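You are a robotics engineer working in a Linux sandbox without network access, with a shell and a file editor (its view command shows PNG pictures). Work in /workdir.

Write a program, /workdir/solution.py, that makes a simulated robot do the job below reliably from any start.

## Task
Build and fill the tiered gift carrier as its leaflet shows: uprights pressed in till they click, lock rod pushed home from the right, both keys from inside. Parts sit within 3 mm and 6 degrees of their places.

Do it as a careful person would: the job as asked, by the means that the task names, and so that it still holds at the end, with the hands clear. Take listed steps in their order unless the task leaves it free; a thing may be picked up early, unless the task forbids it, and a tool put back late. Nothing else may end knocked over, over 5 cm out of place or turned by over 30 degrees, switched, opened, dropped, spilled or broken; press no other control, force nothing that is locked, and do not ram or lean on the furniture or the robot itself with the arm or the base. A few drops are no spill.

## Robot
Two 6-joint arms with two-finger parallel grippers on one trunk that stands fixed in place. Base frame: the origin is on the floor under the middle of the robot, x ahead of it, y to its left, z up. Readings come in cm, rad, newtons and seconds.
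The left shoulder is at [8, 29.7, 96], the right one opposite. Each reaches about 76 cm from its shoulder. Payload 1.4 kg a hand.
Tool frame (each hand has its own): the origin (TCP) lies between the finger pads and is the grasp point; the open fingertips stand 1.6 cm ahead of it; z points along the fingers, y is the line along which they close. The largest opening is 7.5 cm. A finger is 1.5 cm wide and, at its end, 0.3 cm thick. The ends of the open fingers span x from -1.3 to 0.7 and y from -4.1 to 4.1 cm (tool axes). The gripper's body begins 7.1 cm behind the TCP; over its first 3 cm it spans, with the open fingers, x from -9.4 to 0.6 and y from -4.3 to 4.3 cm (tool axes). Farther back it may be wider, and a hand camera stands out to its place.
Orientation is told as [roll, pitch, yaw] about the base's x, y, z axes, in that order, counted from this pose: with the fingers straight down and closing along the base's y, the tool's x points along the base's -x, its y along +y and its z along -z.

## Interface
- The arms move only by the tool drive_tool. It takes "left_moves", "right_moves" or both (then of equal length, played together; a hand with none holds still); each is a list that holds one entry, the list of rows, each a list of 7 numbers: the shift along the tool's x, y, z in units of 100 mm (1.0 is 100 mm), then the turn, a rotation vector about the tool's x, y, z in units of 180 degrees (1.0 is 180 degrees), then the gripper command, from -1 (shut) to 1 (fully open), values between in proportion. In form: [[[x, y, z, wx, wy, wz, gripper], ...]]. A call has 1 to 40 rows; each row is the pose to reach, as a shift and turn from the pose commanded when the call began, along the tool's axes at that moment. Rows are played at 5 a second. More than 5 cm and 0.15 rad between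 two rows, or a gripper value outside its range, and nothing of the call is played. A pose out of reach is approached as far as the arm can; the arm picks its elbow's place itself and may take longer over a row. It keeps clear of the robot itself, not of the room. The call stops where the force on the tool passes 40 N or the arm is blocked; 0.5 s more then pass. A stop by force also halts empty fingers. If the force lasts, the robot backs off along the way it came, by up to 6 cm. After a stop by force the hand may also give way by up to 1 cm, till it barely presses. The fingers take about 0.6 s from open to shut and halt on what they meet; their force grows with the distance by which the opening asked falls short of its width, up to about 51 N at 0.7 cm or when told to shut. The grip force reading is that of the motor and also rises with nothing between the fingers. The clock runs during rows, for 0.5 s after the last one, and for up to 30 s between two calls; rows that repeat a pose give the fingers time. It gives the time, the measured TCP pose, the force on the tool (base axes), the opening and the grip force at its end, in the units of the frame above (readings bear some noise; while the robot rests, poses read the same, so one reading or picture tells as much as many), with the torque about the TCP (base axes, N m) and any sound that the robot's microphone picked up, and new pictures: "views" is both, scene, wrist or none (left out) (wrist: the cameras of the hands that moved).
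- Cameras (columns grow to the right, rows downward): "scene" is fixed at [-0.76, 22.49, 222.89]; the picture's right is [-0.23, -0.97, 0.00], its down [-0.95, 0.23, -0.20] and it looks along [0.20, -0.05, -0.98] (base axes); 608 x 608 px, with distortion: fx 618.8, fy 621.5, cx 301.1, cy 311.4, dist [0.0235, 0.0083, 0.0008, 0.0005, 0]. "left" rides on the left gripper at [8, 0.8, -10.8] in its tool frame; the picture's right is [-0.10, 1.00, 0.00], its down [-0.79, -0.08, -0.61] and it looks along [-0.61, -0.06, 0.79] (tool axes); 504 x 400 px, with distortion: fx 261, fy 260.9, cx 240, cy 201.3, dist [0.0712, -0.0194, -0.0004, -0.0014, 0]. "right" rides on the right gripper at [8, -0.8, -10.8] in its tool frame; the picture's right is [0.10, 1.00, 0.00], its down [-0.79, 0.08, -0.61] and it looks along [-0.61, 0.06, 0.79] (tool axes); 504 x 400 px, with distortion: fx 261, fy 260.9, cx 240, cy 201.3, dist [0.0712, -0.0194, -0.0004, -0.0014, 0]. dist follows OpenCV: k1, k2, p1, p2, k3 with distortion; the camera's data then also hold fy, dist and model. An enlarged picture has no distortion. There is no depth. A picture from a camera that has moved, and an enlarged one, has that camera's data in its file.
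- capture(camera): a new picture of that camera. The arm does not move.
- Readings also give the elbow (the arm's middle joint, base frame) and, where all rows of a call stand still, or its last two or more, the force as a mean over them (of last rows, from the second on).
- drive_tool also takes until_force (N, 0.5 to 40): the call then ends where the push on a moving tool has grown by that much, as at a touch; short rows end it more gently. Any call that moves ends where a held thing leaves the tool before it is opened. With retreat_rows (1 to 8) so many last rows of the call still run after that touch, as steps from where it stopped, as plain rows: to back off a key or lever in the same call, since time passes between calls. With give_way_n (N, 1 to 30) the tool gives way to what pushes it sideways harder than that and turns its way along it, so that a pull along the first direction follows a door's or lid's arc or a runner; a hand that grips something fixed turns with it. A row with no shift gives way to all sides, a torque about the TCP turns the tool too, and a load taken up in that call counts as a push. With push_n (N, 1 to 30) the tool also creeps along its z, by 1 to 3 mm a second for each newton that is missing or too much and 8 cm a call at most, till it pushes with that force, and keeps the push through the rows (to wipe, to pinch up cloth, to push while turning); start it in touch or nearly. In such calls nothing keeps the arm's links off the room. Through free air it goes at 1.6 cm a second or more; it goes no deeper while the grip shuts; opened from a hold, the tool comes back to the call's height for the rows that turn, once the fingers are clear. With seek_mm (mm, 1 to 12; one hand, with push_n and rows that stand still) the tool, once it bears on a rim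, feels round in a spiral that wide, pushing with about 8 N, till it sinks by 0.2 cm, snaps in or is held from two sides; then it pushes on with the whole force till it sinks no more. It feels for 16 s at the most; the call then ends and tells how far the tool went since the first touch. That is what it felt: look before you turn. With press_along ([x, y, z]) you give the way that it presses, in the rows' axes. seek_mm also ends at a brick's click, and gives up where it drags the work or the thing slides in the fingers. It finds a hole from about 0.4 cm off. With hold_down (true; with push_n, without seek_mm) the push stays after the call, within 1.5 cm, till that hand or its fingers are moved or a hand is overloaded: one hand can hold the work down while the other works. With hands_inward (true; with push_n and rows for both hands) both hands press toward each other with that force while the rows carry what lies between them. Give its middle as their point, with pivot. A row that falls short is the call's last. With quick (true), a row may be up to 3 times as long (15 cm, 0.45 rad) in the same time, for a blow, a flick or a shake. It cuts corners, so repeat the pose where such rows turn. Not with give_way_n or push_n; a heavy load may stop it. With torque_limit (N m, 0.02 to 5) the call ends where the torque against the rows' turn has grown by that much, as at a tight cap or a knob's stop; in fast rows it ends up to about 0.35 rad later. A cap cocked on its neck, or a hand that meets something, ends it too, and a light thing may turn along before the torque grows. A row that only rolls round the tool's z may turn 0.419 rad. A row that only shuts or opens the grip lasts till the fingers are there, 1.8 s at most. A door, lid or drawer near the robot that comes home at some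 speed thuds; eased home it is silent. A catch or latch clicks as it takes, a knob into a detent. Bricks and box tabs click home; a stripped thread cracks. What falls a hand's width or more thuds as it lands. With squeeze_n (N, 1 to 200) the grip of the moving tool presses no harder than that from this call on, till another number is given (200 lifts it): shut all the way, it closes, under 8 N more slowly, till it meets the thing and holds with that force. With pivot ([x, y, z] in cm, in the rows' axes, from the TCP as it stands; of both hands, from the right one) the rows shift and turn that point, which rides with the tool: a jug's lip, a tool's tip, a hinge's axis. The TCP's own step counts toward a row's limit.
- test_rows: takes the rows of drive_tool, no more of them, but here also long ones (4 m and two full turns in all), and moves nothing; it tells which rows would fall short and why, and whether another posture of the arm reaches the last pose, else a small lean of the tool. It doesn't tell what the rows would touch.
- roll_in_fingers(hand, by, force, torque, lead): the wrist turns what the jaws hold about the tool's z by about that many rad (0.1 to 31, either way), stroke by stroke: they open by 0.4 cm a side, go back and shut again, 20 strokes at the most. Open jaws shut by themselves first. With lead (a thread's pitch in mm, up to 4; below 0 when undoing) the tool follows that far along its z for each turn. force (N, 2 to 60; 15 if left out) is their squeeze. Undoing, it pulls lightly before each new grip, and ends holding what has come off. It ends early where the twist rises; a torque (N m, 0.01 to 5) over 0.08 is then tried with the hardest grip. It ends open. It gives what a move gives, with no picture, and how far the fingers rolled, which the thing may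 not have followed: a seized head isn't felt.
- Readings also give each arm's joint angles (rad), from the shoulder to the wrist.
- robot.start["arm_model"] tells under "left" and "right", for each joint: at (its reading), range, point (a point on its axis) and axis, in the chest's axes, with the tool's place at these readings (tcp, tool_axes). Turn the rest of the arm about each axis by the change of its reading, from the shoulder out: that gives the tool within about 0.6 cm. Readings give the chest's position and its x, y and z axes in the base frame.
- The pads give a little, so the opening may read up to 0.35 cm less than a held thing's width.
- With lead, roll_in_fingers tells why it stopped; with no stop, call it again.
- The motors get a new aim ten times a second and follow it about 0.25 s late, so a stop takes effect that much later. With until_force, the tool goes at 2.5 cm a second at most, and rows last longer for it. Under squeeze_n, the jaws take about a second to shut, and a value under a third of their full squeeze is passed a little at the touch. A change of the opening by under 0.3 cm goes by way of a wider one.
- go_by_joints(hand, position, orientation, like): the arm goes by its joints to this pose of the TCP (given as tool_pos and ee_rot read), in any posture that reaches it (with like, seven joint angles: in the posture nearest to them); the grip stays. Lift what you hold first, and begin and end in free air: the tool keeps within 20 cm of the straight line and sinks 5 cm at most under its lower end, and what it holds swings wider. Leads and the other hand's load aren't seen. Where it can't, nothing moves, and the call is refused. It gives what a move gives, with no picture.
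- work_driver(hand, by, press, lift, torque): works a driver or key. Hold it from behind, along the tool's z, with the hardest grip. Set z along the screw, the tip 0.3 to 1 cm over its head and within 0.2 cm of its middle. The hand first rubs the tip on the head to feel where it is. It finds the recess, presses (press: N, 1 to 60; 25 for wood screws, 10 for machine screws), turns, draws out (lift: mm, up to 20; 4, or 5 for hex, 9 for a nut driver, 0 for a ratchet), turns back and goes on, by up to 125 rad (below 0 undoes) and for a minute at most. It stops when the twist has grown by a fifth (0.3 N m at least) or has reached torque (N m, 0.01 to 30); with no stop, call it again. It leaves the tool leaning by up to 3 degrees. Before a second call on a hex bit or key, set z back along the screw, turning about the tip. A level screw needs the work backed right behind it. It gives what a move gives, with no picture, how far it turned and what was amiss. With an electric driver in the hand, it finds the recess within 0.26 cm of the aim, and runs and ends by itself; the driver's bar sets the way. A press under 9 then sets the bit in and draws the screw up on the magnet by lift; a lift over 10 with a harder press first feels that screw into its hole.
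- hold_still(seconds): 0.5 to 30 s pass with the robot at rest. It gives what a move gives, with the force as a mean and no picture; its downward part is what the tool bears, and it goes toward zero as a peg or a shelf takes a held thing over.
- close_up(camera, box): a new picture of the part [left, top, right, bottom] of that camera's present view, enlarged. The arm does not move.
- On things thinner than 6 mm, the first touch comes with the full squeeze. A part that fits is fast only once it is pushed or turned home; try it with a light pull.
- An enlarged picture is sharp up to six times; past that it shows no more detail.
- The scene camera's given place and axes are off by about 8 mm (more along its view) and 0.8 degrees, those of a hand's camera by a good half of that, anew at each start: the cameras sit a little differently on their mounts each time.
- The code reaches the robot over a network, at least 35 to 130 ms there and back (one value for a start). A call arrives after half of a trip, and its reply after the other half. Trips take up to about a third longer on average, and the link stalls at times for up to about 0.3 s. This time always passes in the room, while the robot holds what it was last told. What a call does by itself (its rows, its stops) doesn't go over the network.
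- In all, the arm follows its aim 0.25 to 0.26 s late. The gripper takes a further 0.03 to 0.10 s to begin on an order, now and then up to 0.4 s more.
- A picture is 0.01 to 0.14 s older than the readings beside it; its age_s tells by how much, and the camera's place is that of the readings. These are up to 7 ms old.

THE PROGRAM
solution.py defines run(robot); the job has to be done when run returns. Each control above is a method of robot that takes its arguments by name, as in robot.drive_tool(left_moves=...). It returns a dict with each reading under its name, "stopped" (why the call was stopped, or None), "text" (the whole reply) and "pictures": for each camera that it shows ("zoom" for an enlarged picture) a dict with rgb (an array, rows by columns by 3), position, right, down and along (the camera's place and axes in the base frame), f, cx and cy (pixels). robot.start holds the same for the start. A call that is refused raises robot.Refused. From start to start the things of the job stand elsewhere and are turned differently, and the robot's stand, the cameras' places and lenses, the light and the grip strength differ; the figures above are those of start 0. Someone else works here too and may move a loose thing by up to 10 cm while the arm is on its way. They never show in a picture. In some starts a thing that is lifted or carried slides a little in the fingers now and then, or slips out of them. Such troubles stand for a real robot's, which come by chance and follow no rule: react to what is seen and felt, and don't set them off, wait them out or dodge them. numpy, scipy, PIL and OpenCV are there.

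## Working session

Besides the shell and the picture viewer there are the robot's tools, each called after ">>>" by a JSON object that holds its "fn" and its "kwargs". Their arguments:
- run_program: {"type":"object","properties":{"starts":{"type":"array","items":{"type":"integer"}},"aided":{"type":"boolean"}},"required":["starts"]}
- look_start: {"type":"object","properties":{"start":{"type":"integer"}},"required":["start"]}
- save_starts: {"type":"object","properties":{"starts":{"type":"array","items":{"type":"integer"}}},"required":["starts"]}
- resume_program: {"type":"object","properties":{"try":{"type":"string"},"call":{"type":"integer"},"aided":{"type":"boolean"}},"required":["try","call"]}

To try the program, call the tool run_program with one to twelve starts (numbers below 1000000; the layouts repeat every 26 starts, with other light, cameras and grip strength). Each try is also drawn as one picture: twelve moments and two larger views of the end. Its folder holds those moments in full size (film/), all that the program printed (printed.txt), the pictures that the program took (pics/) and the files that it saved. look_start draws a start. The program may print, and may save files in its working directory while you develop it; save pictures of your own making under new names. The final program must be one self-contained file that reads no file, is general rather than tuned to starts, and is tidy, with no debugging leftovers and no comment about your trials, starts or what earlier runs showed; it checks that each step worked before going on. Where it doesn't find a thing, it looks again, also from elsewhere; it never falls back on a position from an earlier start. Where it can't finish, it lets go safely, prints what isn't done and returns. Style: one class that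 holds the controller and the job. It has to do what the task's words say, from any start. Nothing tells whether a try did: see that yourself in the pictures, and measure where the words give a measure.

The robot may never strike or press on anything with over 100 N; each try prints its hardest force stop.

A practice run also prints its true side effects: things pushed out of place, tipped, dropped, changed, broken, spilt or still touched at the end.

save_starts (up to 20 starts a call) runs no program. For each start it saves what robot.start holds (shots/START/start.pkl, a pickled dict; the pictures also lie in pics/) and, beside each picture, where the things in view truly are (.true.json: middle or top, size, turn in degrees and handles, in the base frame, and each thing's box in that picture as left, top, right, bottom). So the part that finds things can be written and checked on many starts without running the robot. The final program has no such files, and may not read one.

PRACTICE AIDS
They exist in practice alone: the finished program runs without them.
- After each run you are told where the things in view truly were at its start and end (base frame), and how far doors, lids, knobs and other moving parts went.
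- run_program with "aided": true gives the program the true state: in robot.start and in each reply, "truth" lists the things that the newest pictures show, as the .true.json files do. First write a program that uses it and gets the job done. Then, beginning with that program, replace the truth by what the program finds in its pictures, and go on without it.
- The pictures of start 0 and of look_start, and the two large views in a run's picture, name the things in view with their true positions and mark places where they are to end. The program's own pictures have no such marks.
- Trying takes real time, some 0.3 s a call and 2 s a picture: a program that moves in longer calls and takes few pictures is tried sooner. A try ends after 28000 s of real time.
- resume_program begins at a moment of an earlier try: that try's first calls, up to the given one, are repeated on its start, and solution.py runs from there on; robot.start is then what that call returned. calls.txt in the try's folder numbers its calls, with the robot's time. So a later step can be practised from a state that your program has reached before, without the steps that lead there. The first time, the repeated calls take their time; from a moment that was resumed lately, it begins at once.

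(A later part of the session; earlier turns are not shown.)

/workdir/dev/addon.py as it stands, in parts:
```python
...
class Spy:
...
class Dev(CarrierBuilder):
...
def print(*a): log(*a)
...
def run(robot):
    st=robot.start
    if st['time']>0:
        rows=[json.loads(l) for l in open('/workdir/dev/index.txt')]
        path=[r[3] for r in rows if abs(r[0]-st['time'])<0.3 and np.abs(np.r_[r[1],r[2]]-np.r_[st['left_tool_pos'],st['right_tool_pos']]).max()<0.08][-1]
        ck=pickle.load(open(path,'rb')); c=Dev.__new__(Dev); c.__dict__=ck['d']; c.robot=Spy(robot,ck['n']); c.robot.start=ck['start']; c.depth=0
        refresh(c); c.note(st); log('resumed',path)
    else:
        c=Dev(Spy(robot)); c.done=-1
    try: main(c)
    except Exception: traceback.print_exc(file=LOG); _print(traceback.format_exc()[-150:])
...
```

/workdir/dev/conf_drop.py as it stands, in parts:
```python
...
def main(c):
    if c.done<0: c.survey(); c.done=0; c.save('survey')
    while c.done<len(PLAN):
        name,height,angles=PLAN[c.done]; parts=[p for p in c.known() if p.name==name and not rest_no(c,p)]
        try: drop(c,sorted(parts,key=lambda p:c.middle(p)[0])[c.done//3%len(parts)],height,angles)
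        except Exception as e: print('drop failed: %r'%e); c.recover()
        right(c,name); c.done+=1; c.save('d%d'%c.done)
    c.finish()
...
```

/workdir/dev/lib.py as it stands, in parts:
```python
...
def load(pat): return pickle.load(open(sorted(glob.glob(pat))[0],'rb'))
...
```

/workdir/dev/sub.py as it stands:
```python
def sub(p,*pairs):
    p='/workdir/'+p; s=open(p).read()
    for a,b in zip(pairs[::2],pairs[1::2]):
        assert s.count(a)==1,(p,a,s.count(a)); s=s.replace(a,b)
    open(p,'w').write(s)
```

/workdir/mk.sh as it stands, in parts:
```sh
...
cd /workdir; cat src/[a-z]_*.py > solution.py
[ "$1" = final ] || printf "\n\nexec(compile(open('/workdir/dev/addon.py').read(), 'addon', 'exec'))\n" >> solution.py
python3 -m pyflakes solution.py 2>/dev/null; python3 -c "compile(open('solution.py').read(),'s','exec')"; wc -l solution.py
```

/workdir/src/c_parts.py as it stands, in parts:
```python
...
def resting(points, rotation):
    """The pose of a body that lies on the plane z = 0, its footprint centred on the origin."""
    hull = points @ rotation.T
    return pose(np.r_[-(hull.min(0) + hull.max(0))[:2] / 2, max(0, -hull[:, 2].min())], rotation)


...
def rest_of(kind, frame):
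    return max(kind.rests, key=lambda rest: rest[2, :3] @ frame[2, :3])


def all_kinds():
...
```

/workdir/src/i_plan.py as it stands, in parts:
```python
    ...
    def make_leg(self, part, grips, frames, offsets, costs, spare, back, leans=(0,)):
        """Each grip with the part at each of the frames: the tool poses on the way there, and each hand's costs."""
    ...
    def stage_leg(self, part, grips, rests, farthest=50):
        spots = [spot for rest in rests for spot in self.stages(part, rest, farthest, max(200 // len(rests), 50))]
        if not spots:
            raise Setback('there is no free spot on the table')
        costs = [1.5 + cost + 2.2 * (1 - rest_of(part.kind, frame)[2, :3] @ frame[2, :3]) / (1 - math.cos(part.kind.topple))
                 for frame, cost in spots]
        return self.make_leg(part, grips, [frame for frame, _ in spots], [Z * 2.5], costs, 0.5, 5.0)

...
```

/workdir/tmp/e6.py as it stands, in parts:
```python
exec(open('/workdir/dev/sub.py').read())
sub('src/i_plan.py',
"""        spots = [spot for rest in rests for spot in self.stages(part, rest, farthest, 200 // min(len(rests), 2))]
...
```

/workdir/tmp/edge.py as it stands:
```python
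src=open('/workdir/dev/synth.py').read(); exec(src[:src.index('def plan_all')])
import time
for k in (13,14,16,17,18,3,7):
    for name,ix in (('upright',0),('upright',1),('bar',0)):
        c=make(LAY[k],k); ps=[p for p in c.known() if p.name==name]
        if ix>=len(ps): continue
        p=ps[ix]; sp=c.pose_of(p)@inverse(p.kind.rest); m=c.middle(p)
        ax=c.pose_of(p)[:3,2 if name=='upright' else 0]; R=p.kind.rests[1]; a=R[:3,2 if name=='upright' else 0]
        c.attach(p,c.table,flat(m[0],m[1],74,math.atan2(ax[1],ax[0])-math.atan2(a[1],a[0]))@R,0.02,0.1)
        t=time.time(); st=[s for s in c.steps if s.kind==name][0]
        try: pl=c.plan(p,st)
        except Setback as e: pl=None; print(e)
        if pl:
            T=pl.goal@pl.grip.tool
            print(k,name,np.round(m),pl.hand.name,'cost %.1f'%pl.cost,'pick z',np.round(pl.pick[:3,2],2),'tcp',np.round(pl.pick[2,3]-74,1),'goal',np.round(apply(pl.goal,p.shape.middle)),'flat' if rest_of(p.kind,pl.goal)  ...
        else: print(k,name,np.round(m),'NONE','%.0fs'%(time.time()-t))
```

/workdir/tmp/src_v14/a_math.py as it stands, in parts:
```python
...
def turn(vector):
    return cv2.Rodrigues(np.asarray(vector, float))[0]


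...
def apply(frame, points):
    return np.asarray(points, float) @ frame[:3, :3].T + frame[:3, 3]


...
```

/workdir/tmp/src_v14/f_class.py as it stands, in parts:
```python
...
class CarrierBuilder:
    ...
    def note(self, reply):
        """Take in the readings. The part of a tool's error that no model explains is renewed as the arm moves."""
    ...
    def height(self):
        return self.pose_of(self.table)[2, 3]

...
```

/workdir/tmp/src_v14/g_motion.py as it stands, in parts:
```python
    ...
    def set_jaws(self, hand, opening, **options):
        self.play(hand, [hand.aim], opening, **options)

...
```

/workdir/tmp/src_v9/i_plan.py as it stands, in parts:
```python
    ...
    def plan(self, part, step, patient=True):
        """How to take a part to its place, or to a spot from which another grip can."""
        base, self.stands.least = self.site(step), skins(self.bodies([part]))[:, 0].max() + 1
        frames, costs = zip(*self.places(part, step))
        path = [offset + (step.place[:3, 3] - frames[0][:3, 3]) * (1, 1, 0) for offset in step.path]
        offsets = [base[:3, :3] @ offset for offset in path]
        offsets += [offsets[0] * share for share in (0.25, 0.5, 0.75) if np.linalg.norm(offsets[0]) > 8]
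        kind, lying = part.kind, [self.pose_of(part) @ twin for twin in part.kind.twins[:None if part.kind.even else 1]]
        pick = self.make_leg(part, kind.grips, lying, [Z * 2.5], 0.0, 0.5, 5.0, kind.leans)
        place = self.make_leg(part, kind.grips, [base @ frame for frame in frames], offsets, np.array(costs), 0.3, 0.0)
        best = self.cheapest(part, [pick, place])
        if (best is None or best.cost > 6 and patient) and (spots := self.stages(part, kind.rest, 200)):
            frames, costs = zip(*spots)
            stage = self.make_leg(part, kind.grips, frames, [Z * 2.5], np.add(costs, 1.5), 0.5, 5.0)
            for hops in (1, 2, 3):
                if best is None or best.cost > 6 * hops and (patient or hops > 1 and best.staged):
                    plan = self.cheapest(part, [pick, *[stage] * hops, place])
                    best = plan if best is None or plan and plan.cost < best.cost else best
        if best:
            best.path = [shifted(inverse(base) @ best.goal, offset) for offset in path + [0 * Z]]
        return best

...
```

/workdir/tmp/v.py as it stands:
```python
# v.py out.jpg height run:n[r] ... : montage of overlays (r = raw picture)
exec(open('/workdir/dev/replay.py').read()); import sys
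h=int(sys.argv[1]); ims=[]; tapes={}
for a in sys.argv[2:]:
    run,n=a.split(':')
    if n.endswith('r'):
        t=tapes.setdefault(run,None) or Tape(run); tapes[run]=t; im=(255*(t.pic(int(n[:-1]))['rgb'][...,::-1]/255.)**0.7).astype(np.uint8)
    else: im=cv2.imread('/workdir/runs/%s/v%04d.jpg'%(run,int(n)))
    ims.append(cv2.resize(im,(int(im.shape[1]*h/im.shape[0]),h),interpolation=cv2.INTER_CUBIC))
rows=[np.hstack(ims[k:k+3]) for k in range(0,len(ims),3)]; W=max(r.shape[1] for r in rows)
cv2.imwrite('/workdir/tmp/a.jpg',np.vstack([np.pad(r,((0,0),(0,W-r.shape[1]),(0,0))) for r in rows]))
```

```bash
cd /workdir; python3 - <<'E'
exec(open('dev/sub.py').read())
sub('src/i_plan.py',
"""        costs = [1.5 + cost + 2.2 * (1 - rest_of(part.kind, frame)[2, :3] @ frame[2, :3]) / (1 - math.cos(part.kind.topple))
                 for frame, cost in spots]
        return self.make_leg(part, grips, [frame for frame, _ in spots], [Z * 2.5], costs, 0.5, 5.0)""",
"""        frames, costs = zip(*spots)
        falls = np.array([apply(frame - rest_of(part.kind, frame), part.shape.middle)[2] for frame in frames]) - self.height()
        return self.make_leg(part, grips, frames, [Z * 2.5], 1.5 + 2.2 * (falls > 0.1) + falls ** 4 + costs, 0.5, 5.0)""")
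sub('dev/addon.py',
"""        path=[r[3] for r in rows if""","""        if globals().get('FRESH'):
            spy=Spy(robot); spy.start=pickle.load(open('/workdir/shots/%d/start.pkl'%FRESH,'rb')); c=Dev(spy); c.done=-1; c.note(st)
            for h in c.hands: h.aim=h.reading; c.set_jaws(h,7.5)
            return main(c)
        path=[r[3] for r in rows if""")
E
./mk.sh >/dev/null; OMP_NUM_THREADS=1 python3 tmp/edge.py | cut -c1-150; python3 - <<'E'
exec(open('/workdir/dev/full.py').read())
K=all_kinds()
for n in ('key','tin','finger','upright','bar'):
    k=K[n]; tips=[turn(k.topple*a) for a in (0*X,X,-X,Y,-Y)]
    print(n,[[round(float(apply((f:=resting(k.shape.points,t@r[:3,:3]))-rest_of(k,f),k.shape.middle)[2]),2) for t in tips] for r in k.rests])
E
```

```text
13 upright [36. 13. 75.] left cost 5.4 pick z [-0.01  0.26 -0.97] tcp 3.8 goal [37. 28. 76.] flat z [ 0.62 -0.44 -0.65] y [-0.64  0.18 -0.74] 0s
13 bar [63.  8. 75.] left cost 6.5 pick z [ 0.14 -0.77 -0.63] tcp 3.5 goal [ 36. -13.  76.] flat z [ 0.47 -0.77 -0.42] y [0.67 0.   0.74] 0s
14 upright [26. 16. 75.] left cost 5.6 pick z [ 0.02 -0.5  -0.87] tcp 3.7 goal [27. 11. 76.] flat z [-0.39 -0.72 -0.58] y [ 0.61  0.27 -0.74] 1s
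14 upright [27. -8. 75.] right cost 5.2 pick z [ 0.03  0.26 -0.97] tcp 3.8 goal [ 40. -38.  76.] flat z [ 0.67  0.36 -0.65] y [0.45 0.49 0.74] 0s
14 bar [55.  3. 75.] right cost 6.8 pick z [ 0.05  0.72 -0.7 ] tcp 3.6 goal [ 38. -36.  76.] flat z [ 0.84  0.26 -0.47] y [0.23 0.63 0.74] 1s
16 upright [27. 21. 75.] left cost 5.4 pick z [ 0.   -0.26 -0.97] tcp 3.8 goal [35. 54. 76.] flat z [ 0.49 -0.58 -0.65] y [-0.23  0.63 -0.74] 0s
16 upright [28. -0. 75.] left cost 5.4 pick z [-0.02 -0.5  -0.87] tcp 3.7 goal [35. 54. 76.] flat z [ 0.69 -0.43 -0.58] y [-0.23  0.63 -0.74] 0s
16 bar [51.  8. 75.] left cost 7.0 pick z [ 0.11 -0.62 -0.77] tcp 1.9 goal [28. 55. 76.] flat z [ 0.68 -0.52 -0.52] y [-0.06  0.67 -0.74] 1s
17 upright [35.  7. 75.] left cost 5.2 pick z [-0.01 -0.26 -0.97] tcp 3.8 goal [43. 39. 76.] flat z [ 0.74 -0.17 -0.65] y [-0.56  0.36 -0.74] 0s
17 upright [ 36. -14.  75.] right cost 5.3 pick z [ 0.   -0.26 -0.97] tcp 3.8 goal [ 38. -17.  76.] flat z [ 0.57  0.51 -0.65] y [0.62 0.25 0.74] 0s
17 bar [65. -2. 75.] left cost 11.4 pick z [ 0.27 -0.68 -0.68] tcp 3.7 goal [44. 41. 76.] flat z [ 0.88 -0.01 -0.47] y [-0.39  0.54 -0.74] 1s
18 upright [42. 17. 75.] left cost 5.1 pick z [-0.   -0.26 -0.97] tcp 3.8 goal [49. 50. 76.] flat z [ 0.68  0.35 -0.65] y [-0.66 -0.08 -0.74] 0s
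18 upright [42. -4. 75.] left cost 5.2 pick z [ 0.   -0.5  -0.87] tcp 3.7 goal [49. 50. 76.] flat z [ 0.58  0.58 -0.58] y [-0.66 -0.08 -0.74] 0s
18 bar [68. 10. 75.] left cost 13.7 pick z [ 0.28 -0.74 -0.61] tcp 3.6 goal [46. 56. 76.] flat z [ 0.77 -0.48 -0.42] y [ 0.01  0.67 -0.74] 0s
3 upright [31. 17. 75.] left cost 5.3 pick z [ 0.02 -0.5  -0.87] tcp 3.7 goal [33. -6. 76.] flat z [-0.5  -0.65 -0.58] y [ 0.65  0.17 -0.74] 0s
3 bar [58.  8. 75.] left cost 6.2 pick z [ 0.05 -0.63 -0.77] tcp 3.6 goal [33. -6. 76.] flat z [-0.4  -0.75 -0.52] y [ 0.65  0.17 -0.74] 0s
7 upright [32. 10. 75.] left cost 5.3 pick z [-0.08 -0.49 -0.87] tcp 3.7 goal [ 31. -15.  76.] flat z [-0.5  -0.65 -0.58] y [ 0.65  0.17 -0.74] 0s
7 bar [60.  1. 75.] left cost 6.0 pick z [ 0.11 -0.7  -0.7 ] tcp 3.6 goal [ 31. -15.  76.] flat z [-0.45 -0.76 -0.47] y [ 0.67  0.07 -0.74] 1s
key [[0.0, 0.13, 0.13, 0.29, 0.32], [0.0, 0.15, 0.15, -0.07, 0.32], [0.0, 0.15, 0.15, -0.07, 0.32], [0.0, 0.11, 0.11, 0.13, 0.13], [0.0, 0.13, 0.13, -0.11, 0.32]]
tin [[0.0, 0.26, 0.26, 0.26, 0.26], [0.0, 0.19, 0.16, -0.0, -0.0], [0.0, 0.32, 0.32, 0.32, 0.32]]
finger [[0.0, 0.81, 0.81, 0.25, 0.25], [0.0, 0.13, 0.13, 0.21, 0.21], [0.0, 0.83, 0.83, 0.19, 0.19], [0.0, 0.84, 0.84, 0.28, 0.28]]
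upright [[0.0, 1.05, 1.05, 5.98, 5.99], [0.0, 5.07, 5.24, -0.06, -0.06]]
bar [[0.0, 1.05, 1.05, 7.01, 7.01], [0.0, -0.06, -0.06, 6.7, 6.7]]
```

```bash
cd /workdir; python3 - <<'E'
exec(open('dev/sub.py').read())
sub('src/i_plan.py',
"""        frames, costs = zip(*spots)
        falls = np.array([apply(frame - rest_of(part.kind, frame), part.shape.middle)[2] for frame in frames]) - self.height()
        return self.make_leg(part, grips, frames, [Z * 2.5], 1.5 + 2.2 * (falls > 0.1) + falls ** 4 + costs, 0.5, 5.0)""",
"""        frames, costs = zip(*spots)
        tipped = np.array([frame[2] - rest_of(part.kind, frame)[2] for frame in frames])
        falls = tipped @ np.r_[part.shape.middle, 1] - self.height()
        costs = 1.5 + 2.2 * (np.abs(tipped[:, :3]).max(1) > 0.05) + falls ** 4 + costs
        return self.make_leg(part, grips, frames, [Z * 2.5], costs, 0.5, 5.0)""")
sub('dev/addon.py',"            return main(c)","            globals()['STOP']=FRESH_STOP; return main(c)")
E
cp dev/conf_full.py dev/conf.py; printf "\nSTOP=11; FRESH=221; FRESH_STOP=2\n" >> dev/conf.py; ./mk.sh; OMP_NUM_THREADS=1 python3 tmp/edge.py | cut -c1-150 | head -3; sed -n 44,50p runs/041_start221/calls.txt
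```

```text
2257 solution.py
13 upright [36. 13. 75.] left cost 5.4 pick z [-0.01  0.26 -0.97] tcp 3.8 goal [37. 28. 76.] flat z [ 0.62 -0.44 -0.65] y [-0.64  0.18 -0.74] 0s
13 bar [63.  8. 75.] left cost 6.5 pick z [ 0.14 -0.77 -0.63] tcp 3.5 goal [ 36. -13.  76.] flat z [ 0.47 -0.77 -0.42] y [0.67 0.   0.74] 0s
14 upright [26. 16. 75.] left cost 5.6 pick z [ 0.02 -0.5  -0.87] tcp 3.7 goal [27. 11. 76.] flat z [-0.39 -0.72 -0.58] y [ 0.61  0.27 -0.74] 1s
44 136.2 s close_up
45 142.3 s drive_tool
46 143.4 s drive_tool
47 148.4 s drive_tool
48 153.0 s drive_tool
49 155.2 s drive_tool
50 155.2 s close_up
```

>>> {"fn": "run_program", "kwargs": {"starts": [226]}}

```text
start 226: the program ran to its end; ended at 1049 s after 645 calls; force stops 0; side effects: none; picture: runs/043_start226/film.png
truly, at the start (base frame, cm): carrier base middle [39.1, 8.8, 75.2], turned -89.0 degrees; round-welled tray middle [38.0, 32.2, 76.2], turned -90.0 degrees; slotted tray middle [43.8, -14.9, 76.2], turned -71.0 degrees; little tea tin middle [26.9, 32.5, 75.3], turned 72.0 degrees; little tea tin middle [41.2, 50.6, 75.3], turned 149.0 degrees; little tea tin middle [48.7, 47.3, 75.3], turned 170.0 degrees; little tea tin middle [31.7, 44.7, 75.3], turned -24.0 degrees; wrapped tea finger middle [28.0, -36.0, 75.1], turned 77.0 degrees; wrapped tea finger middle [56.1, -35.4, 75.1], turned -168.0 degrees; wrapped tea finger middle [39.6, -40.5, 75.1], turned 152.0 degrees; carrier lid middle [52.7, 31.5, 75.7], turned -93.0 degrees; lock rod middle [57.3, -13.3, 74.5], turned -87.0 degrees; carrier handle bar middle [55.6, 10.1, 74.6], turned -89.0 degrees; brass handle key middle [26.5, -24.5, 74.8], turned -117.0 degrees; brass handle key middle [42.6,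 -28.1, 74.8], turned -40.0 degrees; carrier upright middle [26.0, 17.3, 74.6], turned -94.0 degrees
truly, at the end (base frame, cm): carrier base middle [39.0, 9.4, 75.2], turned -89.0 degrees; round-welled tray middle [39.0, 9.3, 78.1], turned 91.0 degrees; slotted tray middle [39.0, 9.4, 82.0], turned -90.0 degrees; little tea tin middle [41.6, 12.9, 78.1], turned -27.0 degrees; little tea tin middle [41.7, 5.7, 78.1], turned 107.0 degrees; little tea tin middle [36.4, 13.0, 78.1], turned -152.0 degrees; little tea tin middle [36.4, 5.8, 78.1], turned 73.0 degrees; wrapped tea finger middle [39.1, 4.8, 81.8], turned 90.0 degrees; wrapped tea finger middle [39.1, 9.4, 81.8], turned -90.0 degrees; wrapped tea finger middle [39.0, 13.9, 81.8], turned 90.0 degrees; carrier lid middle [52.7, 31.5, 75.7], turned -93.0 degrees; lock rod middle [57.3, -13.3, 74.5], turned -87.0 degrees; carrier handle bar middle [55.6, 10.1, 74.6], turned -89.0 degrees; brass handle key middle [26.5, -24.5, 74.8], turned -117.0 degrees; brass handle key middle [42.6, -28.1, 74.8], turned -40.0 degrees; carrier upright middle [38.9, 18.1, 84.0], turned -91.0 degrees
done 11
```

>>> {"fn": "resume_program", "kwargs": {"try": "041_start221", "call": 49}}

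```text
start 221: the program ran to its end; ended at 813 s after 254 calls; force stops 0; side effects: none; picture: runs/044_start221/film.png
truly, at the start (base frame, cm): carrier base middle [48.3, 4.1, 75.2], turned -95.0 degrees; round-welled tray middle [48.2, 25.5, 76.2], turned -91.0 degrees; slotted tray middle [48.0, -18.1, 76.2], turned -95.0 degrees; little tea tin middle [46.1, 37.6, 75.3], turned -1.0 degrees; little tea tin middle [56.0, 50.2, 75.3], turned 59.0 degrees; little tea tin middle [53.8, 42.2, 75.3], turned 39.0 degrees; little tea tin middle [38.9, 43.5, 75.3], turned -130.0 degrees; wrapped tea finger middle [54.1, -48.4, 75.1], turned -87.0 degrees; wrapped tea finger middle [48.8, -37.6, 75.1], turned 103.0 degrees; wrapped tea finger middle [37.9, -40.2, 75.1], turned -111.0 degrees; carrier lid middle [63.1, 28.2, 75.7], turned -89.0 degrees; lock rod middle [66.0, -16.1, 74.5], turned -84.0 degrees; carrier handle bar middle [62.8, 7.8, 74.6], turned 96.0 degrees; brass handle key middle [33.4, -29.1, 74.8], turned -82.0 degrees; brass handle key middle [46.7, -31.7, 74.8], turned -108.0 degrees; carrier upright middle [35.5, 13.2, 74.6], turned -87.0 degrees
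truly, at the end (base frame, cm): carrier base middle [48.3, 4.1, 75.2], turned -95.0 degrees; round-welled tray middle [48.2, 25.5, 76.2], turned -91.0 degrees; slotted tray middle [48.0, -18.1, 76.2], turned -95.0 degrees; little tea tin middle [46.1, 37.6, 75.3], turned -1.0 degrees; little tea tin middle [56.0, 50.2, 75.3], turned 59.0 degrees; little tea tin middle [53.8, 42.2, 75.3], turned 39.0 degrees; little tea tin middle [38.9, 43.5, 75.3], turned -130.0 degrees; wrapped tea finger middle [54.1, -48.4, 75.1], turned -87.0 degrees; wrapped tea finger middle [48.8, -37.6, 75.1], turned 103.0 degrees; wrapped tea finger middle [37.9, -40.2, 75.1], turned -111.0 degrees; carrier lid middle [63.1, 28.2, 75.7], turned -89.0 degrees; lock rod middle [66.0, -16.1, 74.5], turned -84.0 degrees; carrier handle bar middle [62.8, 7.8, 74.6], turned 96.0 degrees; brass handle key middle [33.4, -29.1, 74.8], turned -82.0 degrees; brass handle key middle [46.7, -31.7, 74.8], turned -108.0 degrees; carrier upright middle [49.0, 12.7, 84.0], turned -94.0 degrees
done 2
```

```bash
cd /workdir; grep -nE "^[a-z].*: |DONE|GUESS|plan|>do|>identify|>search|>set_down" runs/044_start221/log.txt | cut -c1-170 | head -40; echo; grep -nE "^[a-z].*: |DONE" runs/043_start226/log.txt | cut -c1-150
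```

```text
61:  32  261.7  182   >search_table
173: 126  581.4  377 plan None
175: 126  581.4  377 plan None
177: 126  581.4  377 plan None
178: 126  581.4  377 >do left upright
191: 133  589.3  394     >search_table
193: 133  589.3  394     >identify upright
196: 134  589.3  399       GUESS upright scene [0.60 0.87]
200: 138  612.6  406       GUESS upright right [0.60 0.76]
203: 138  612.6  407     plan ('left', 'cost 1.04', '', 'w', 3.6, 'z', '[-0.05 0.50 -0.87]')
261: 175  669.3  455 DONE left upright []
262: 176  671.3  456 >do right upright
265: 176  671.3  456     plan ('right', 'cost 5.53', 'staged', 'w', 1.2, 'z', '[0.00 -0.00 -1.00]')
289: 194  704.1  478     >set_down right [42.79 -32.49 75.63]
304: 205  724.7  499     >identify upright
309: 208  733.8  508       GUESS upright scene [0.85 0.60]
314: 213  747.7  517       GUESS upright right [0.92 0.60]
317: 213  747.7  518     plan ('right', 'cost 0.85', '', 'w', 3.6, 'z', '[0.32 -0.39 -0.87]')
376: 250  799.7  578 DONE right upright []

146:  80  204.3  240 DONE left upright []
244: 140  295.2  373 DONE right upright []
361: 207  386.0  509 DONE round-welled tray [0.02 0.06 -0.03]rise -0.00 yaw -0.1
426: 240  434.5  580 DONE back left tin [0.05 0.03 0.00]rise 0.02 yaw -0.0
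495: 277  485.7  636 DONE back right tin [0.04 0.05 0.04]rise 0.09 yaw 0.1
568: 316  534.2  682 DONE front left tin [-0.12 0.03 0.05]rise 0.06 yaw 0.0
635: 354  591.6  732 DONE front right tin [-0.03 0.05 0.03]rise 0.09 yaw -0.0
738: 413  660.9  798 DONE slotted tray [-0.06 0.07 0.00]rise 0.02 yaw -0.0
814: 459  740.5  868 DONE left tea finger [0.09 0.00 0.04]rise 0.09 yaw 0.1
951: 543  875.9  977 DONE right tea finger [0.02 0.06 0.02]rise 0.11 yaw -0.0
1047:middle tea finger: it does not sit in its place
1119: 641 1032.6 1135 DONE middle tea finger [-0.04 0.17 -0.04]rise 0.03 yaw -0.0
```

```bash
cd /workdir; sed -n 953,1050p runs/043_start226/log.txt | cut -c1-230 | sed 's/  */ /g'
```

```text
 544 877.9 977 >attempt middle tea finger
 544 877.9 977 >choose middle tea finger 
 544 877.9 977 plan ('right', 'cost 2.45', '', 'w', 2.97, 'z', '[0.19 -0.38 -0.91]')
 544 877.9 977 >take finger
 544 877.9 977 >reach_for finger
 544 877.9 977 >park left
 544 877.9 977 >travel left [6.00 55.00 100.00]
 547 890.6 984 mv l 50 cmd [-31.78 44.88 10.68] got [-31.87 44.64 10.98] lead [0.05 0.02 -0.19] F [-0.7 1.8 0.1] op 6.05/6.00 
 547 890.6 984 >travel right [54.56 -34.70 81.71] 
 548 892.0 985 mv r 1 cmd [0.00 0.00 0.00] got [0.01 0.00 0.00] lead [-0.17 0.08 0.05] F [0.5 0. 0.2] op 3.94/3.97 
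 550 901.1 988 mv r 38 cmd [47.86 22.10 -18.50] got [47.68 22.17 -18.12] lead [0.01 0.01 -0.33] F [-1.1 -0.3 0.3] op 3.94/3.97 
 552 901.1 990 see right f266 0.1s finger:0.88/91(3.0)
 552 901.1 990 see scene f1615 0.0s finger:0.91/51(2.1) rod:1.00/55(0.0) key:0.98/39(0.0)
 553 901.1 992 see right f452 0.0s finger:0.75/137(0.4)
 553 901.1 992 see right f452 0.1s finger:0.73/137(0.5)
 554 904.3 993 mv r 4 cmd [0.38 -1.02 -3.07] got [0.46 -0.87 -3.03] lead [-0.08 -0.14 -0.37] F [ 0.1 0.4 -0.4] op 3.94/3.97 
 555 904.3 993 see right f398 0.1s finger:0.74/130(1.8)
 555 904.3 993 see right f398 0.1s finger:0.73/129(2.8)
 556 905.6 994 mv r 2 cmd [0.16 -0.80 -1.25] got [0.02 -0.98 -1.50] lead [0.06 0.05 -0.12] F [-0.6 -0.5 0.4] op 3.94/3.97 
 557 906.5 995 mv r 1 cmd [0.25 -0.01 -0.21] got [0.22 0.17 -0.25] lead [0.09 -0.13 -0.08] F [-3.7 -0.5 0.8] op 3.94/3.97 
 558 907.3 995 mv r 1 cmd [0.04 -0.18 0.04] got [0.21 -0.24 0.10] lead [-0.08 -0.07 -0.15] F [-0.5 0.4 0.3] op 3.94/3.97 
 559 908.1 995 mv r 1 cmd [-0.17 0.06 -0.06] got [-0.38 0.07 -0.36] lead [0.13 -0.08 0.15] F [1.3 0.5 0.6] op 3.94/3.97 
 560 908.9 996 mv r 1 cmd [0.22 -0.01 0.29] got [0.10 -0.02 0.15] lead [0.25 -0.07 0.29] F [-0.9 0.1 0.1] op 3.94/3.97 
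 561 909.7 996 mv r 1 cmd [0.12 0.01 0.14] got [0.24 -0.02 0.29] lead [0.13 -0.04 0.14] F [-0.4 0.3 -0.1] op 3.94/3.97 
 561 909.7 996 <reach_for [[-0. 0.91 -0.41 0.87]
 [ 1. 0. 0. -0. ]
 [ 0. -0.41 -0.91 3.02]
 [ 0. 0. 0. 1. ]]
 562 911.1 997 mv r 1 cmd [0.00 0.00 0.00] got [-0.07 -0.01 -0.04] lead [0.20 -0.03 0.18] F [ 0.4 -0.3 0.1] op 2.96/0.00 squeeze_n 
 563 912.5 998 mv r 4 cmd [0.00 0.00 3.00] got [-0.06 0.18 2.52] lead [0.26 -0.21 0.66] F [-2.2 0.1 -1.6] op 2.96/0.00 
 564 912.5 998 see right f356 0.1s finger:0.78/120(1.4)
 564 912.5 998 see right f356 0.1s finger:0.81/120(3.8)
 564 912.5 998 >insert finger middle tea finger
 564 912.5 998 >travel right [39.38 8.31 88.92]
 566 922.6 1006 mv r 28 cmd [-17.81 44.72 8.60] got [-17.48 44.47 9.46] lead [-0.07 0.04 -0.19] F [ 2.1 1.3 -0.3] op 2.96/0.00 
 567 922.6 1007 see right f356 0.3s upright:0.86/81(1.1) upright:0.79/132(1.2) slotted:0.92/388(1.0) finger:0.92/108(1.1) finger:0.97/106(1.5) finger:0.77/120(0.2) lid:0.91/61(1.2) rod:1.00/9(0.6)
 567 922.6 1008 see right f356 0.3s upright:0.86/81(1.1) upright:0.79/132(1.2) slotted:0.92/388(1.0) finger:0.92/108(1.1) finger:0.97/106(1.5) finger:0.80/119(0.5) lid:0.91/61(1.2) rod:1.00/9(0.6)
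 567 922.6 1008 >line_up right middle tea finger [0.00 0.00 11.70] 
 567 922.6 1008 >watch right 
 568 922.6 1010 see scene f2490 0.6s base:0.96/157(0.3) upright:0.80/128(0.3) round:0.86/70(0.4) slotted:0.81/177(0.3) finger:1.00/37(0.3) finger:0.21/14(0.3) lid:0.95/76(0.0) bar:0.99/113(0.0)
 568 922.6 1010 see scene f2490 0.5s base:0.96/157(0.3) upright:0.80/128(0.3) round:0.86/70(0.4) slotted:0.81/177(0.3) finger:1.00/37(0.3) finger:0.97/9(3.1) lid:0.95/76(0.0) bar:0.99/113(0.0)
 568 922.6 1010 RETHOUGHT arm
 569 922.6 1012 see right f266 0.4s upright:0.91/155(2.9) upright:0.85/149(3.3) slotted:0.89/389(3.1) finger:0.96/88(3.2) finger:0.99/87(3.0) finger:0.79/100(4.6) lid:0.91/142(3.8) rod:0.57/32(2.7)
 569 922.6 1012 see right f266 0.5s upright:0.91/155(2.9) upright:0.85/149(3.3) slotted:0.88/390(3.1) finger:0.96/90(3.2) finger:0.99/87(3.0) finger:0.83/102(6.0) lid:0.91/141(3.8) rod:0.54/32(2.7)
 569 922.6 1012 off [-0.18 -0.41 -0.05][0.37 -0.05 0.21] held [0.82 -0.03 3.44][-112.83 -109.47 27.01]
 569 922.6 1012 >line_up right middle tea finger [0.00 0.00 8.00] 
 570 926.7 1014 mv r 2 cmd [-0.46 0.22 -3.66] got [-0.52 0.00 -3.85] lead [-0.00 0.26 -0.01] F [0.9 1.7 0.5] op 2.96/0.00 
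 571 927.5 1015 mv r 1 cmd [0.07 0.21 0.17] got [0.09 0.20 0.04] lead [-0.03 0.27 0.12] F [-0.2 -1.2 -0.3] op 2.96/0.00 
 571 927.5 1015 >watch right 
 572 927.5 1016 see scene f2566 0.1s base:0.96/159(0.0) upright:0.77/94(0.0) round:0.88/63(0.1) slotted:0.84/139(0.0) finger:0.93/33(0.0) lid:0.88/55(0.0) bar:0.99/123(0.0)
 573 927.5 1017 see right f266 0.5s upright:0.88/140(0.5) upright:0.82/141(0.6) round:0.90/52(0.7) slotted:0.90/413(0.6) finger:1.00/69(0.6) finger:1.00/74(0.6) finger:0.79/77(0.0) lid:0.90/121(0.7) rod:0.79/22(0.7)
 573 927.5 1018 see right f266 0.5s upright:0.89/140(0.5) upright:0.82/141(0.6) round:0.90/52(0.7) slotted:0.90/413(0.6) finger:1.00/69(0.6) finger:1.00/74(0.6) finger:0.85/81(2.6) lid:0.90/121(0.7) rod:0.77/22(0.7)
 573 927.5 1018 off [-0.01 -0.00 -0.07][0.07 0.09 0.08] held [0.82 -0.03 3.44][-112.80 -109.44 27.02]
 573 927.5 1018 >advance right [38.98 8.30 84.15] 
 574 929.7 1019 mv r 1 cmd [-0.01 0.01 -0.35] got [0.04 0.10 0.04] lead [-0.07 0.18 -0.27] F [-0.3 0.7 0.6] op 2.96/0.00 nose[-0.10 0.05 1.27][0.06 0.15 0.10]
 575 930.5 1020 mv r 1 cmd [-0.05 -0.09 -0.32] got [-0.09 -0.09 -0.54] lead [-0.03 0.18 -0.05] F [-1.1 -1.2 -1. ] op 2.96/0.00 nose[0.01 -0.05 0.73][-0.22 -0.17 -0.32]
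 576 931.3 1021 mv r 1 cmd [0.04 0.01 -0.73] got [0.08 0.13 -0.20] lead [-0.07 0.06 -0.58] F [-0.1 0.1 2.1] op 2.94/0.00 nose[-0.14 0.05 0.53][0.17 0.14 0.31]
 577 932.1 1022 mv r 1 cmd [-0.04 -0.13 -0.35] got [0.00 -0.01 -0.09] lead [-0.12 -0.06 -0.84] F [-0.9 -1.5 3.4] op 2.94/0.00 nose[-0.12 0.07 0.45][0.45 0.02 0.33]
 578 932.9 1023 mv r 1 cmd [-0.05 -0.12 -0.10] got [0.05 -0.05 0.02] lead [-0.21 -0.13 -0.95] F [ 0.8 -0.1 0.9] op 2.94/0.00 nose[-0.08 0.12 0.47][0.53 0.23 0.14]
 579 933.7 1024 mv r 1 cmd [-0.10 -0.07 0.03] got [0.09 -0.08 -0.07] lead [-0.40 -0.12 -0.85] F [-2. -2.3 0. ] op 2.94/0.00 nose[0.02 0.18 0.40][0.10 -0.10 0.01]
 580 938.3 1030 mv r 20 cmd [0.00 0.00 0.00] got [-0.03 0.05 0.02] lead [-0.37 -0.17 -0.87] F [-1.4 -1.2 1.6] op 2.94/0.00 nose[-0.03 0.15 0.42][0.04 -0.24 0.04]
 581 939.1 1031 mv r 1 cmd [-0.15 -0.04 -0.05] got [-0.11 0.09 0.06] lead [-0.41 -0.30 -0.98] F [0.9 1.5 2.3] op 2.94/0.00 nose[-0.14 0.05 0.48][0.23 0.05 0.20]
 582 943.8 1035 mv r 20 cmd [0.00 0.00 0.00] got [0.05 -0.15 -0.10] lead [-0.46 -0.15 -0.88] F [1.7 1.5 1.4] op 2.94/0.00 nose[0.01 0.11 0.39][0.48 0.14 -0.20]
 583 944.6 1036 mv r 1 cmd [-0.09 0.01 -0.02] got [-0.04 0.07 0.02] lead [-0.52 -0.21 -0.92] F [1.1 1.9 1.5] op 2.94/0.00 nose[-0.04 0.05 0.40][0.06 -0.23 -0.13]
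 584 949.2 1040 mv r 20 cmd [0.00 0.00 0.00] got [-0.01 -0.09 -0.04] lead [-0.51 -0.12 -0.88] F [0.3 0. 0.6] op 2.94/0.00 nose[0.01 0.04 0.36][0.10 0.43 -0.20]
 585 950.0 1041 mv r 1 cmd [-0.04 0.03 -0.03] got [-0.11 0.11 -0.05] lead [-0.43 -0.20 -0.86] F [-1.9 -3. 1.2] op 2.94/0.00 nose[-0.08 -0.08 0.31][-0.14 0.09 -0.10]
 586 954.6 1045 mv r 20 cmd [0.00 0.00 0.00] got [0.07 -0.03 -0.03] lead [-0.50 -0.17 -0.83] F [ 0.3 -0.2 0.5] op 2.94/0.00 nose[-0.04 0.00 0.29][0.13 -0.08 -0.18]
 587 955.4 1047 mv r 1 cmd [0.00 -0.05 -0.07] got [0.02 -0.02 -0.02] lead [-0.52 -0.20 -0.88] F [-0.6 -0.8 2.3] op 2.94/0.00 nose[-0.02 0.03 0.27][0.19 -0.08 -0.23]
 588 960.0 1052 mv r 20 cmd [0.00 0.00 0.00] got [0.01 0.07 0.07] lead [-0.53 -0.27 -0.95] F [ 0. -0.6 2.3] op 2.93/0.00 nose[-0.11 -0.01 0.31][-0.61 0.12 0.06]
 589 960.8 1053 mv r 1 cmd [-0.02 -0.10 0.01] got [0.00 -0.02 -0.05] lead [-0.55 -0.35 -0.90] F [0.8 0.5 3.3] op 2.93/0.00 nose[-0.08 0.02 0.28][-0.04 0.04 -0.02]
 590 965.4 1059 mv r 20 cmd [0.00 0.00 0.00] got [0.02 -0.03 0.01] lead [-0.57 -0.32 -0.91] F [ 0.4 -0.2 2. ] op 2.93/0.00 nose[-0.04 0.04 0.29][-0.04 -0.07 -0.07]
 591 966.2 1060 mv r 1 cmd [-0.04 -0.05 -0.02] got [0.00 -0.01 -0.01] lead [-0.61 -0.36 -0.92] F [ 0.2 -1.2 1.9] op 2.93/0.00 nose[-0.04 0.05 0.28][0.08 0.03 -0.13]
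 592 967.0 1061 mv r 1 cmd [0.00 -0.00 0.69] got [-0.06 0.01 0.09] lead [-0.55 -0.37 -0.32] F [-0.3 -0.1 -0.2] op 2.93/0.00 nose[-0.05 -0.01 0.38][0.09 -0.01 -0.21]
 592 967.0 1061 <advance True
 592 967.0 1061 >watch right 
 593 967.0 1062 see scene f2585 0.5s base:0.96/155(0.1) upright:0.72/92(0.2) round:0.86/62(0.3) slotted:0.83/131(0.4) finger:0.96/30(0.2) lid:0.86/55(0.0) bar:0.98/124(0.0)
 594 967.0 1064 see right f266 0.6s base:1.00/5(0.8) upright:0.90/130(0.8) upright:0.78/128(0.7) round:0.83/57(0.7) slotted:0.83/409(0.7) finger:0.96/47(0.7) finger:1.00/52(0.8) finger:0.81/67(0.3) lid:0.96/101(0.4) rod:0
 594 967.0 1065 >let_go right base [39.85 8.27 80.73]
 595 969.9 1067 mv r 1 cmd [0.00 0.00 0.00] got [-0.39 -0.37 -0.27] lead [-0.16 0.00 -0.05] F [ 0.3 1.4 -0.3] op 3.63/3.67 
 595 969.9 1067 >withdraw right
 596 971.6 1069 mv r 5 cmd [0.01 -0.03 4.00] got [-0.04 -0.19 3.46] lead [-0.11 0.17 0.49] F [-0.3 -0.9 -0.3] op 3.63/3.67 
 596 971.6 1069 >confirm middle tea finger
 596 971.6 1069 >travel right [36.03 8.27 89.85] 
 597 972.7 1070 mv r 1 cmd [0.00 0.00 0.00] got [-0.01 -0.05 0.02] lead [-0.10 0.22 0.47] F [-0.1 -0.3 -0.3] op 6.03/6.00 
 598 974.5 1071 mv r 5 cmd [-2.45 0.21 1.71] got [-2.45 0.35 2.15] lead [-0.10 0.08 0.04] F [-1.3 -2.2 -0.7] op 6.03/6.00 
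 598 974.5 1071 >examine right middle tea finger
 599 974.5 1072 see right f442 0.3s base:0.98/112(0.8) upright:0.92/65(0.7) upright:0.79/99(0.7) round:0.87/99(0.8) slotted:0.96/476(0.7) finger:0.94/100(0.7) finger:0.99/98(0.7) finger:0.83/101(0.7) lid:0.93/107(1.2) rod
 599 974.5 1072 see right f442 0.1s finger:0.95/105(4.1)
 600 974.5 1073 see scene f3126 0.1s base:0.95/156(0.0) upright:0.80/85(0.0) round:0.91/65(0.0) slotted:0.86/133(0.1) finger:0.99/24(0.0) finger:0.99/10(0.1) bar:0.99/47(0.0)
 600 974.5 1074 see scene f3126 0.0s finger:0.99/10(0.0)
 600 974.5 1074 <examine True
 600 974.5 1074 misfit [0.07 0.10 0.40]rise 0.81 yaw -0.2
 600 974.5 1074 SETBACK it does not sit in its place
 600 974.5 1074 SETBACK it does not sit in its place
middle tea finger: it does not sit in its place
 600 974.5 1074 >recover
 600 974.5 1074 >overview
 600 974.5 1074 >park left
```

```bash
cd /workdir; python3 tmp/v.py 520 043_start226:555 043_start226:564 043_start226:564r 043_start226:573 043_start226:594 043_start226:594r 043_start226:599 043_start226:599r 043_start226:593
```

```text
(no output)
```

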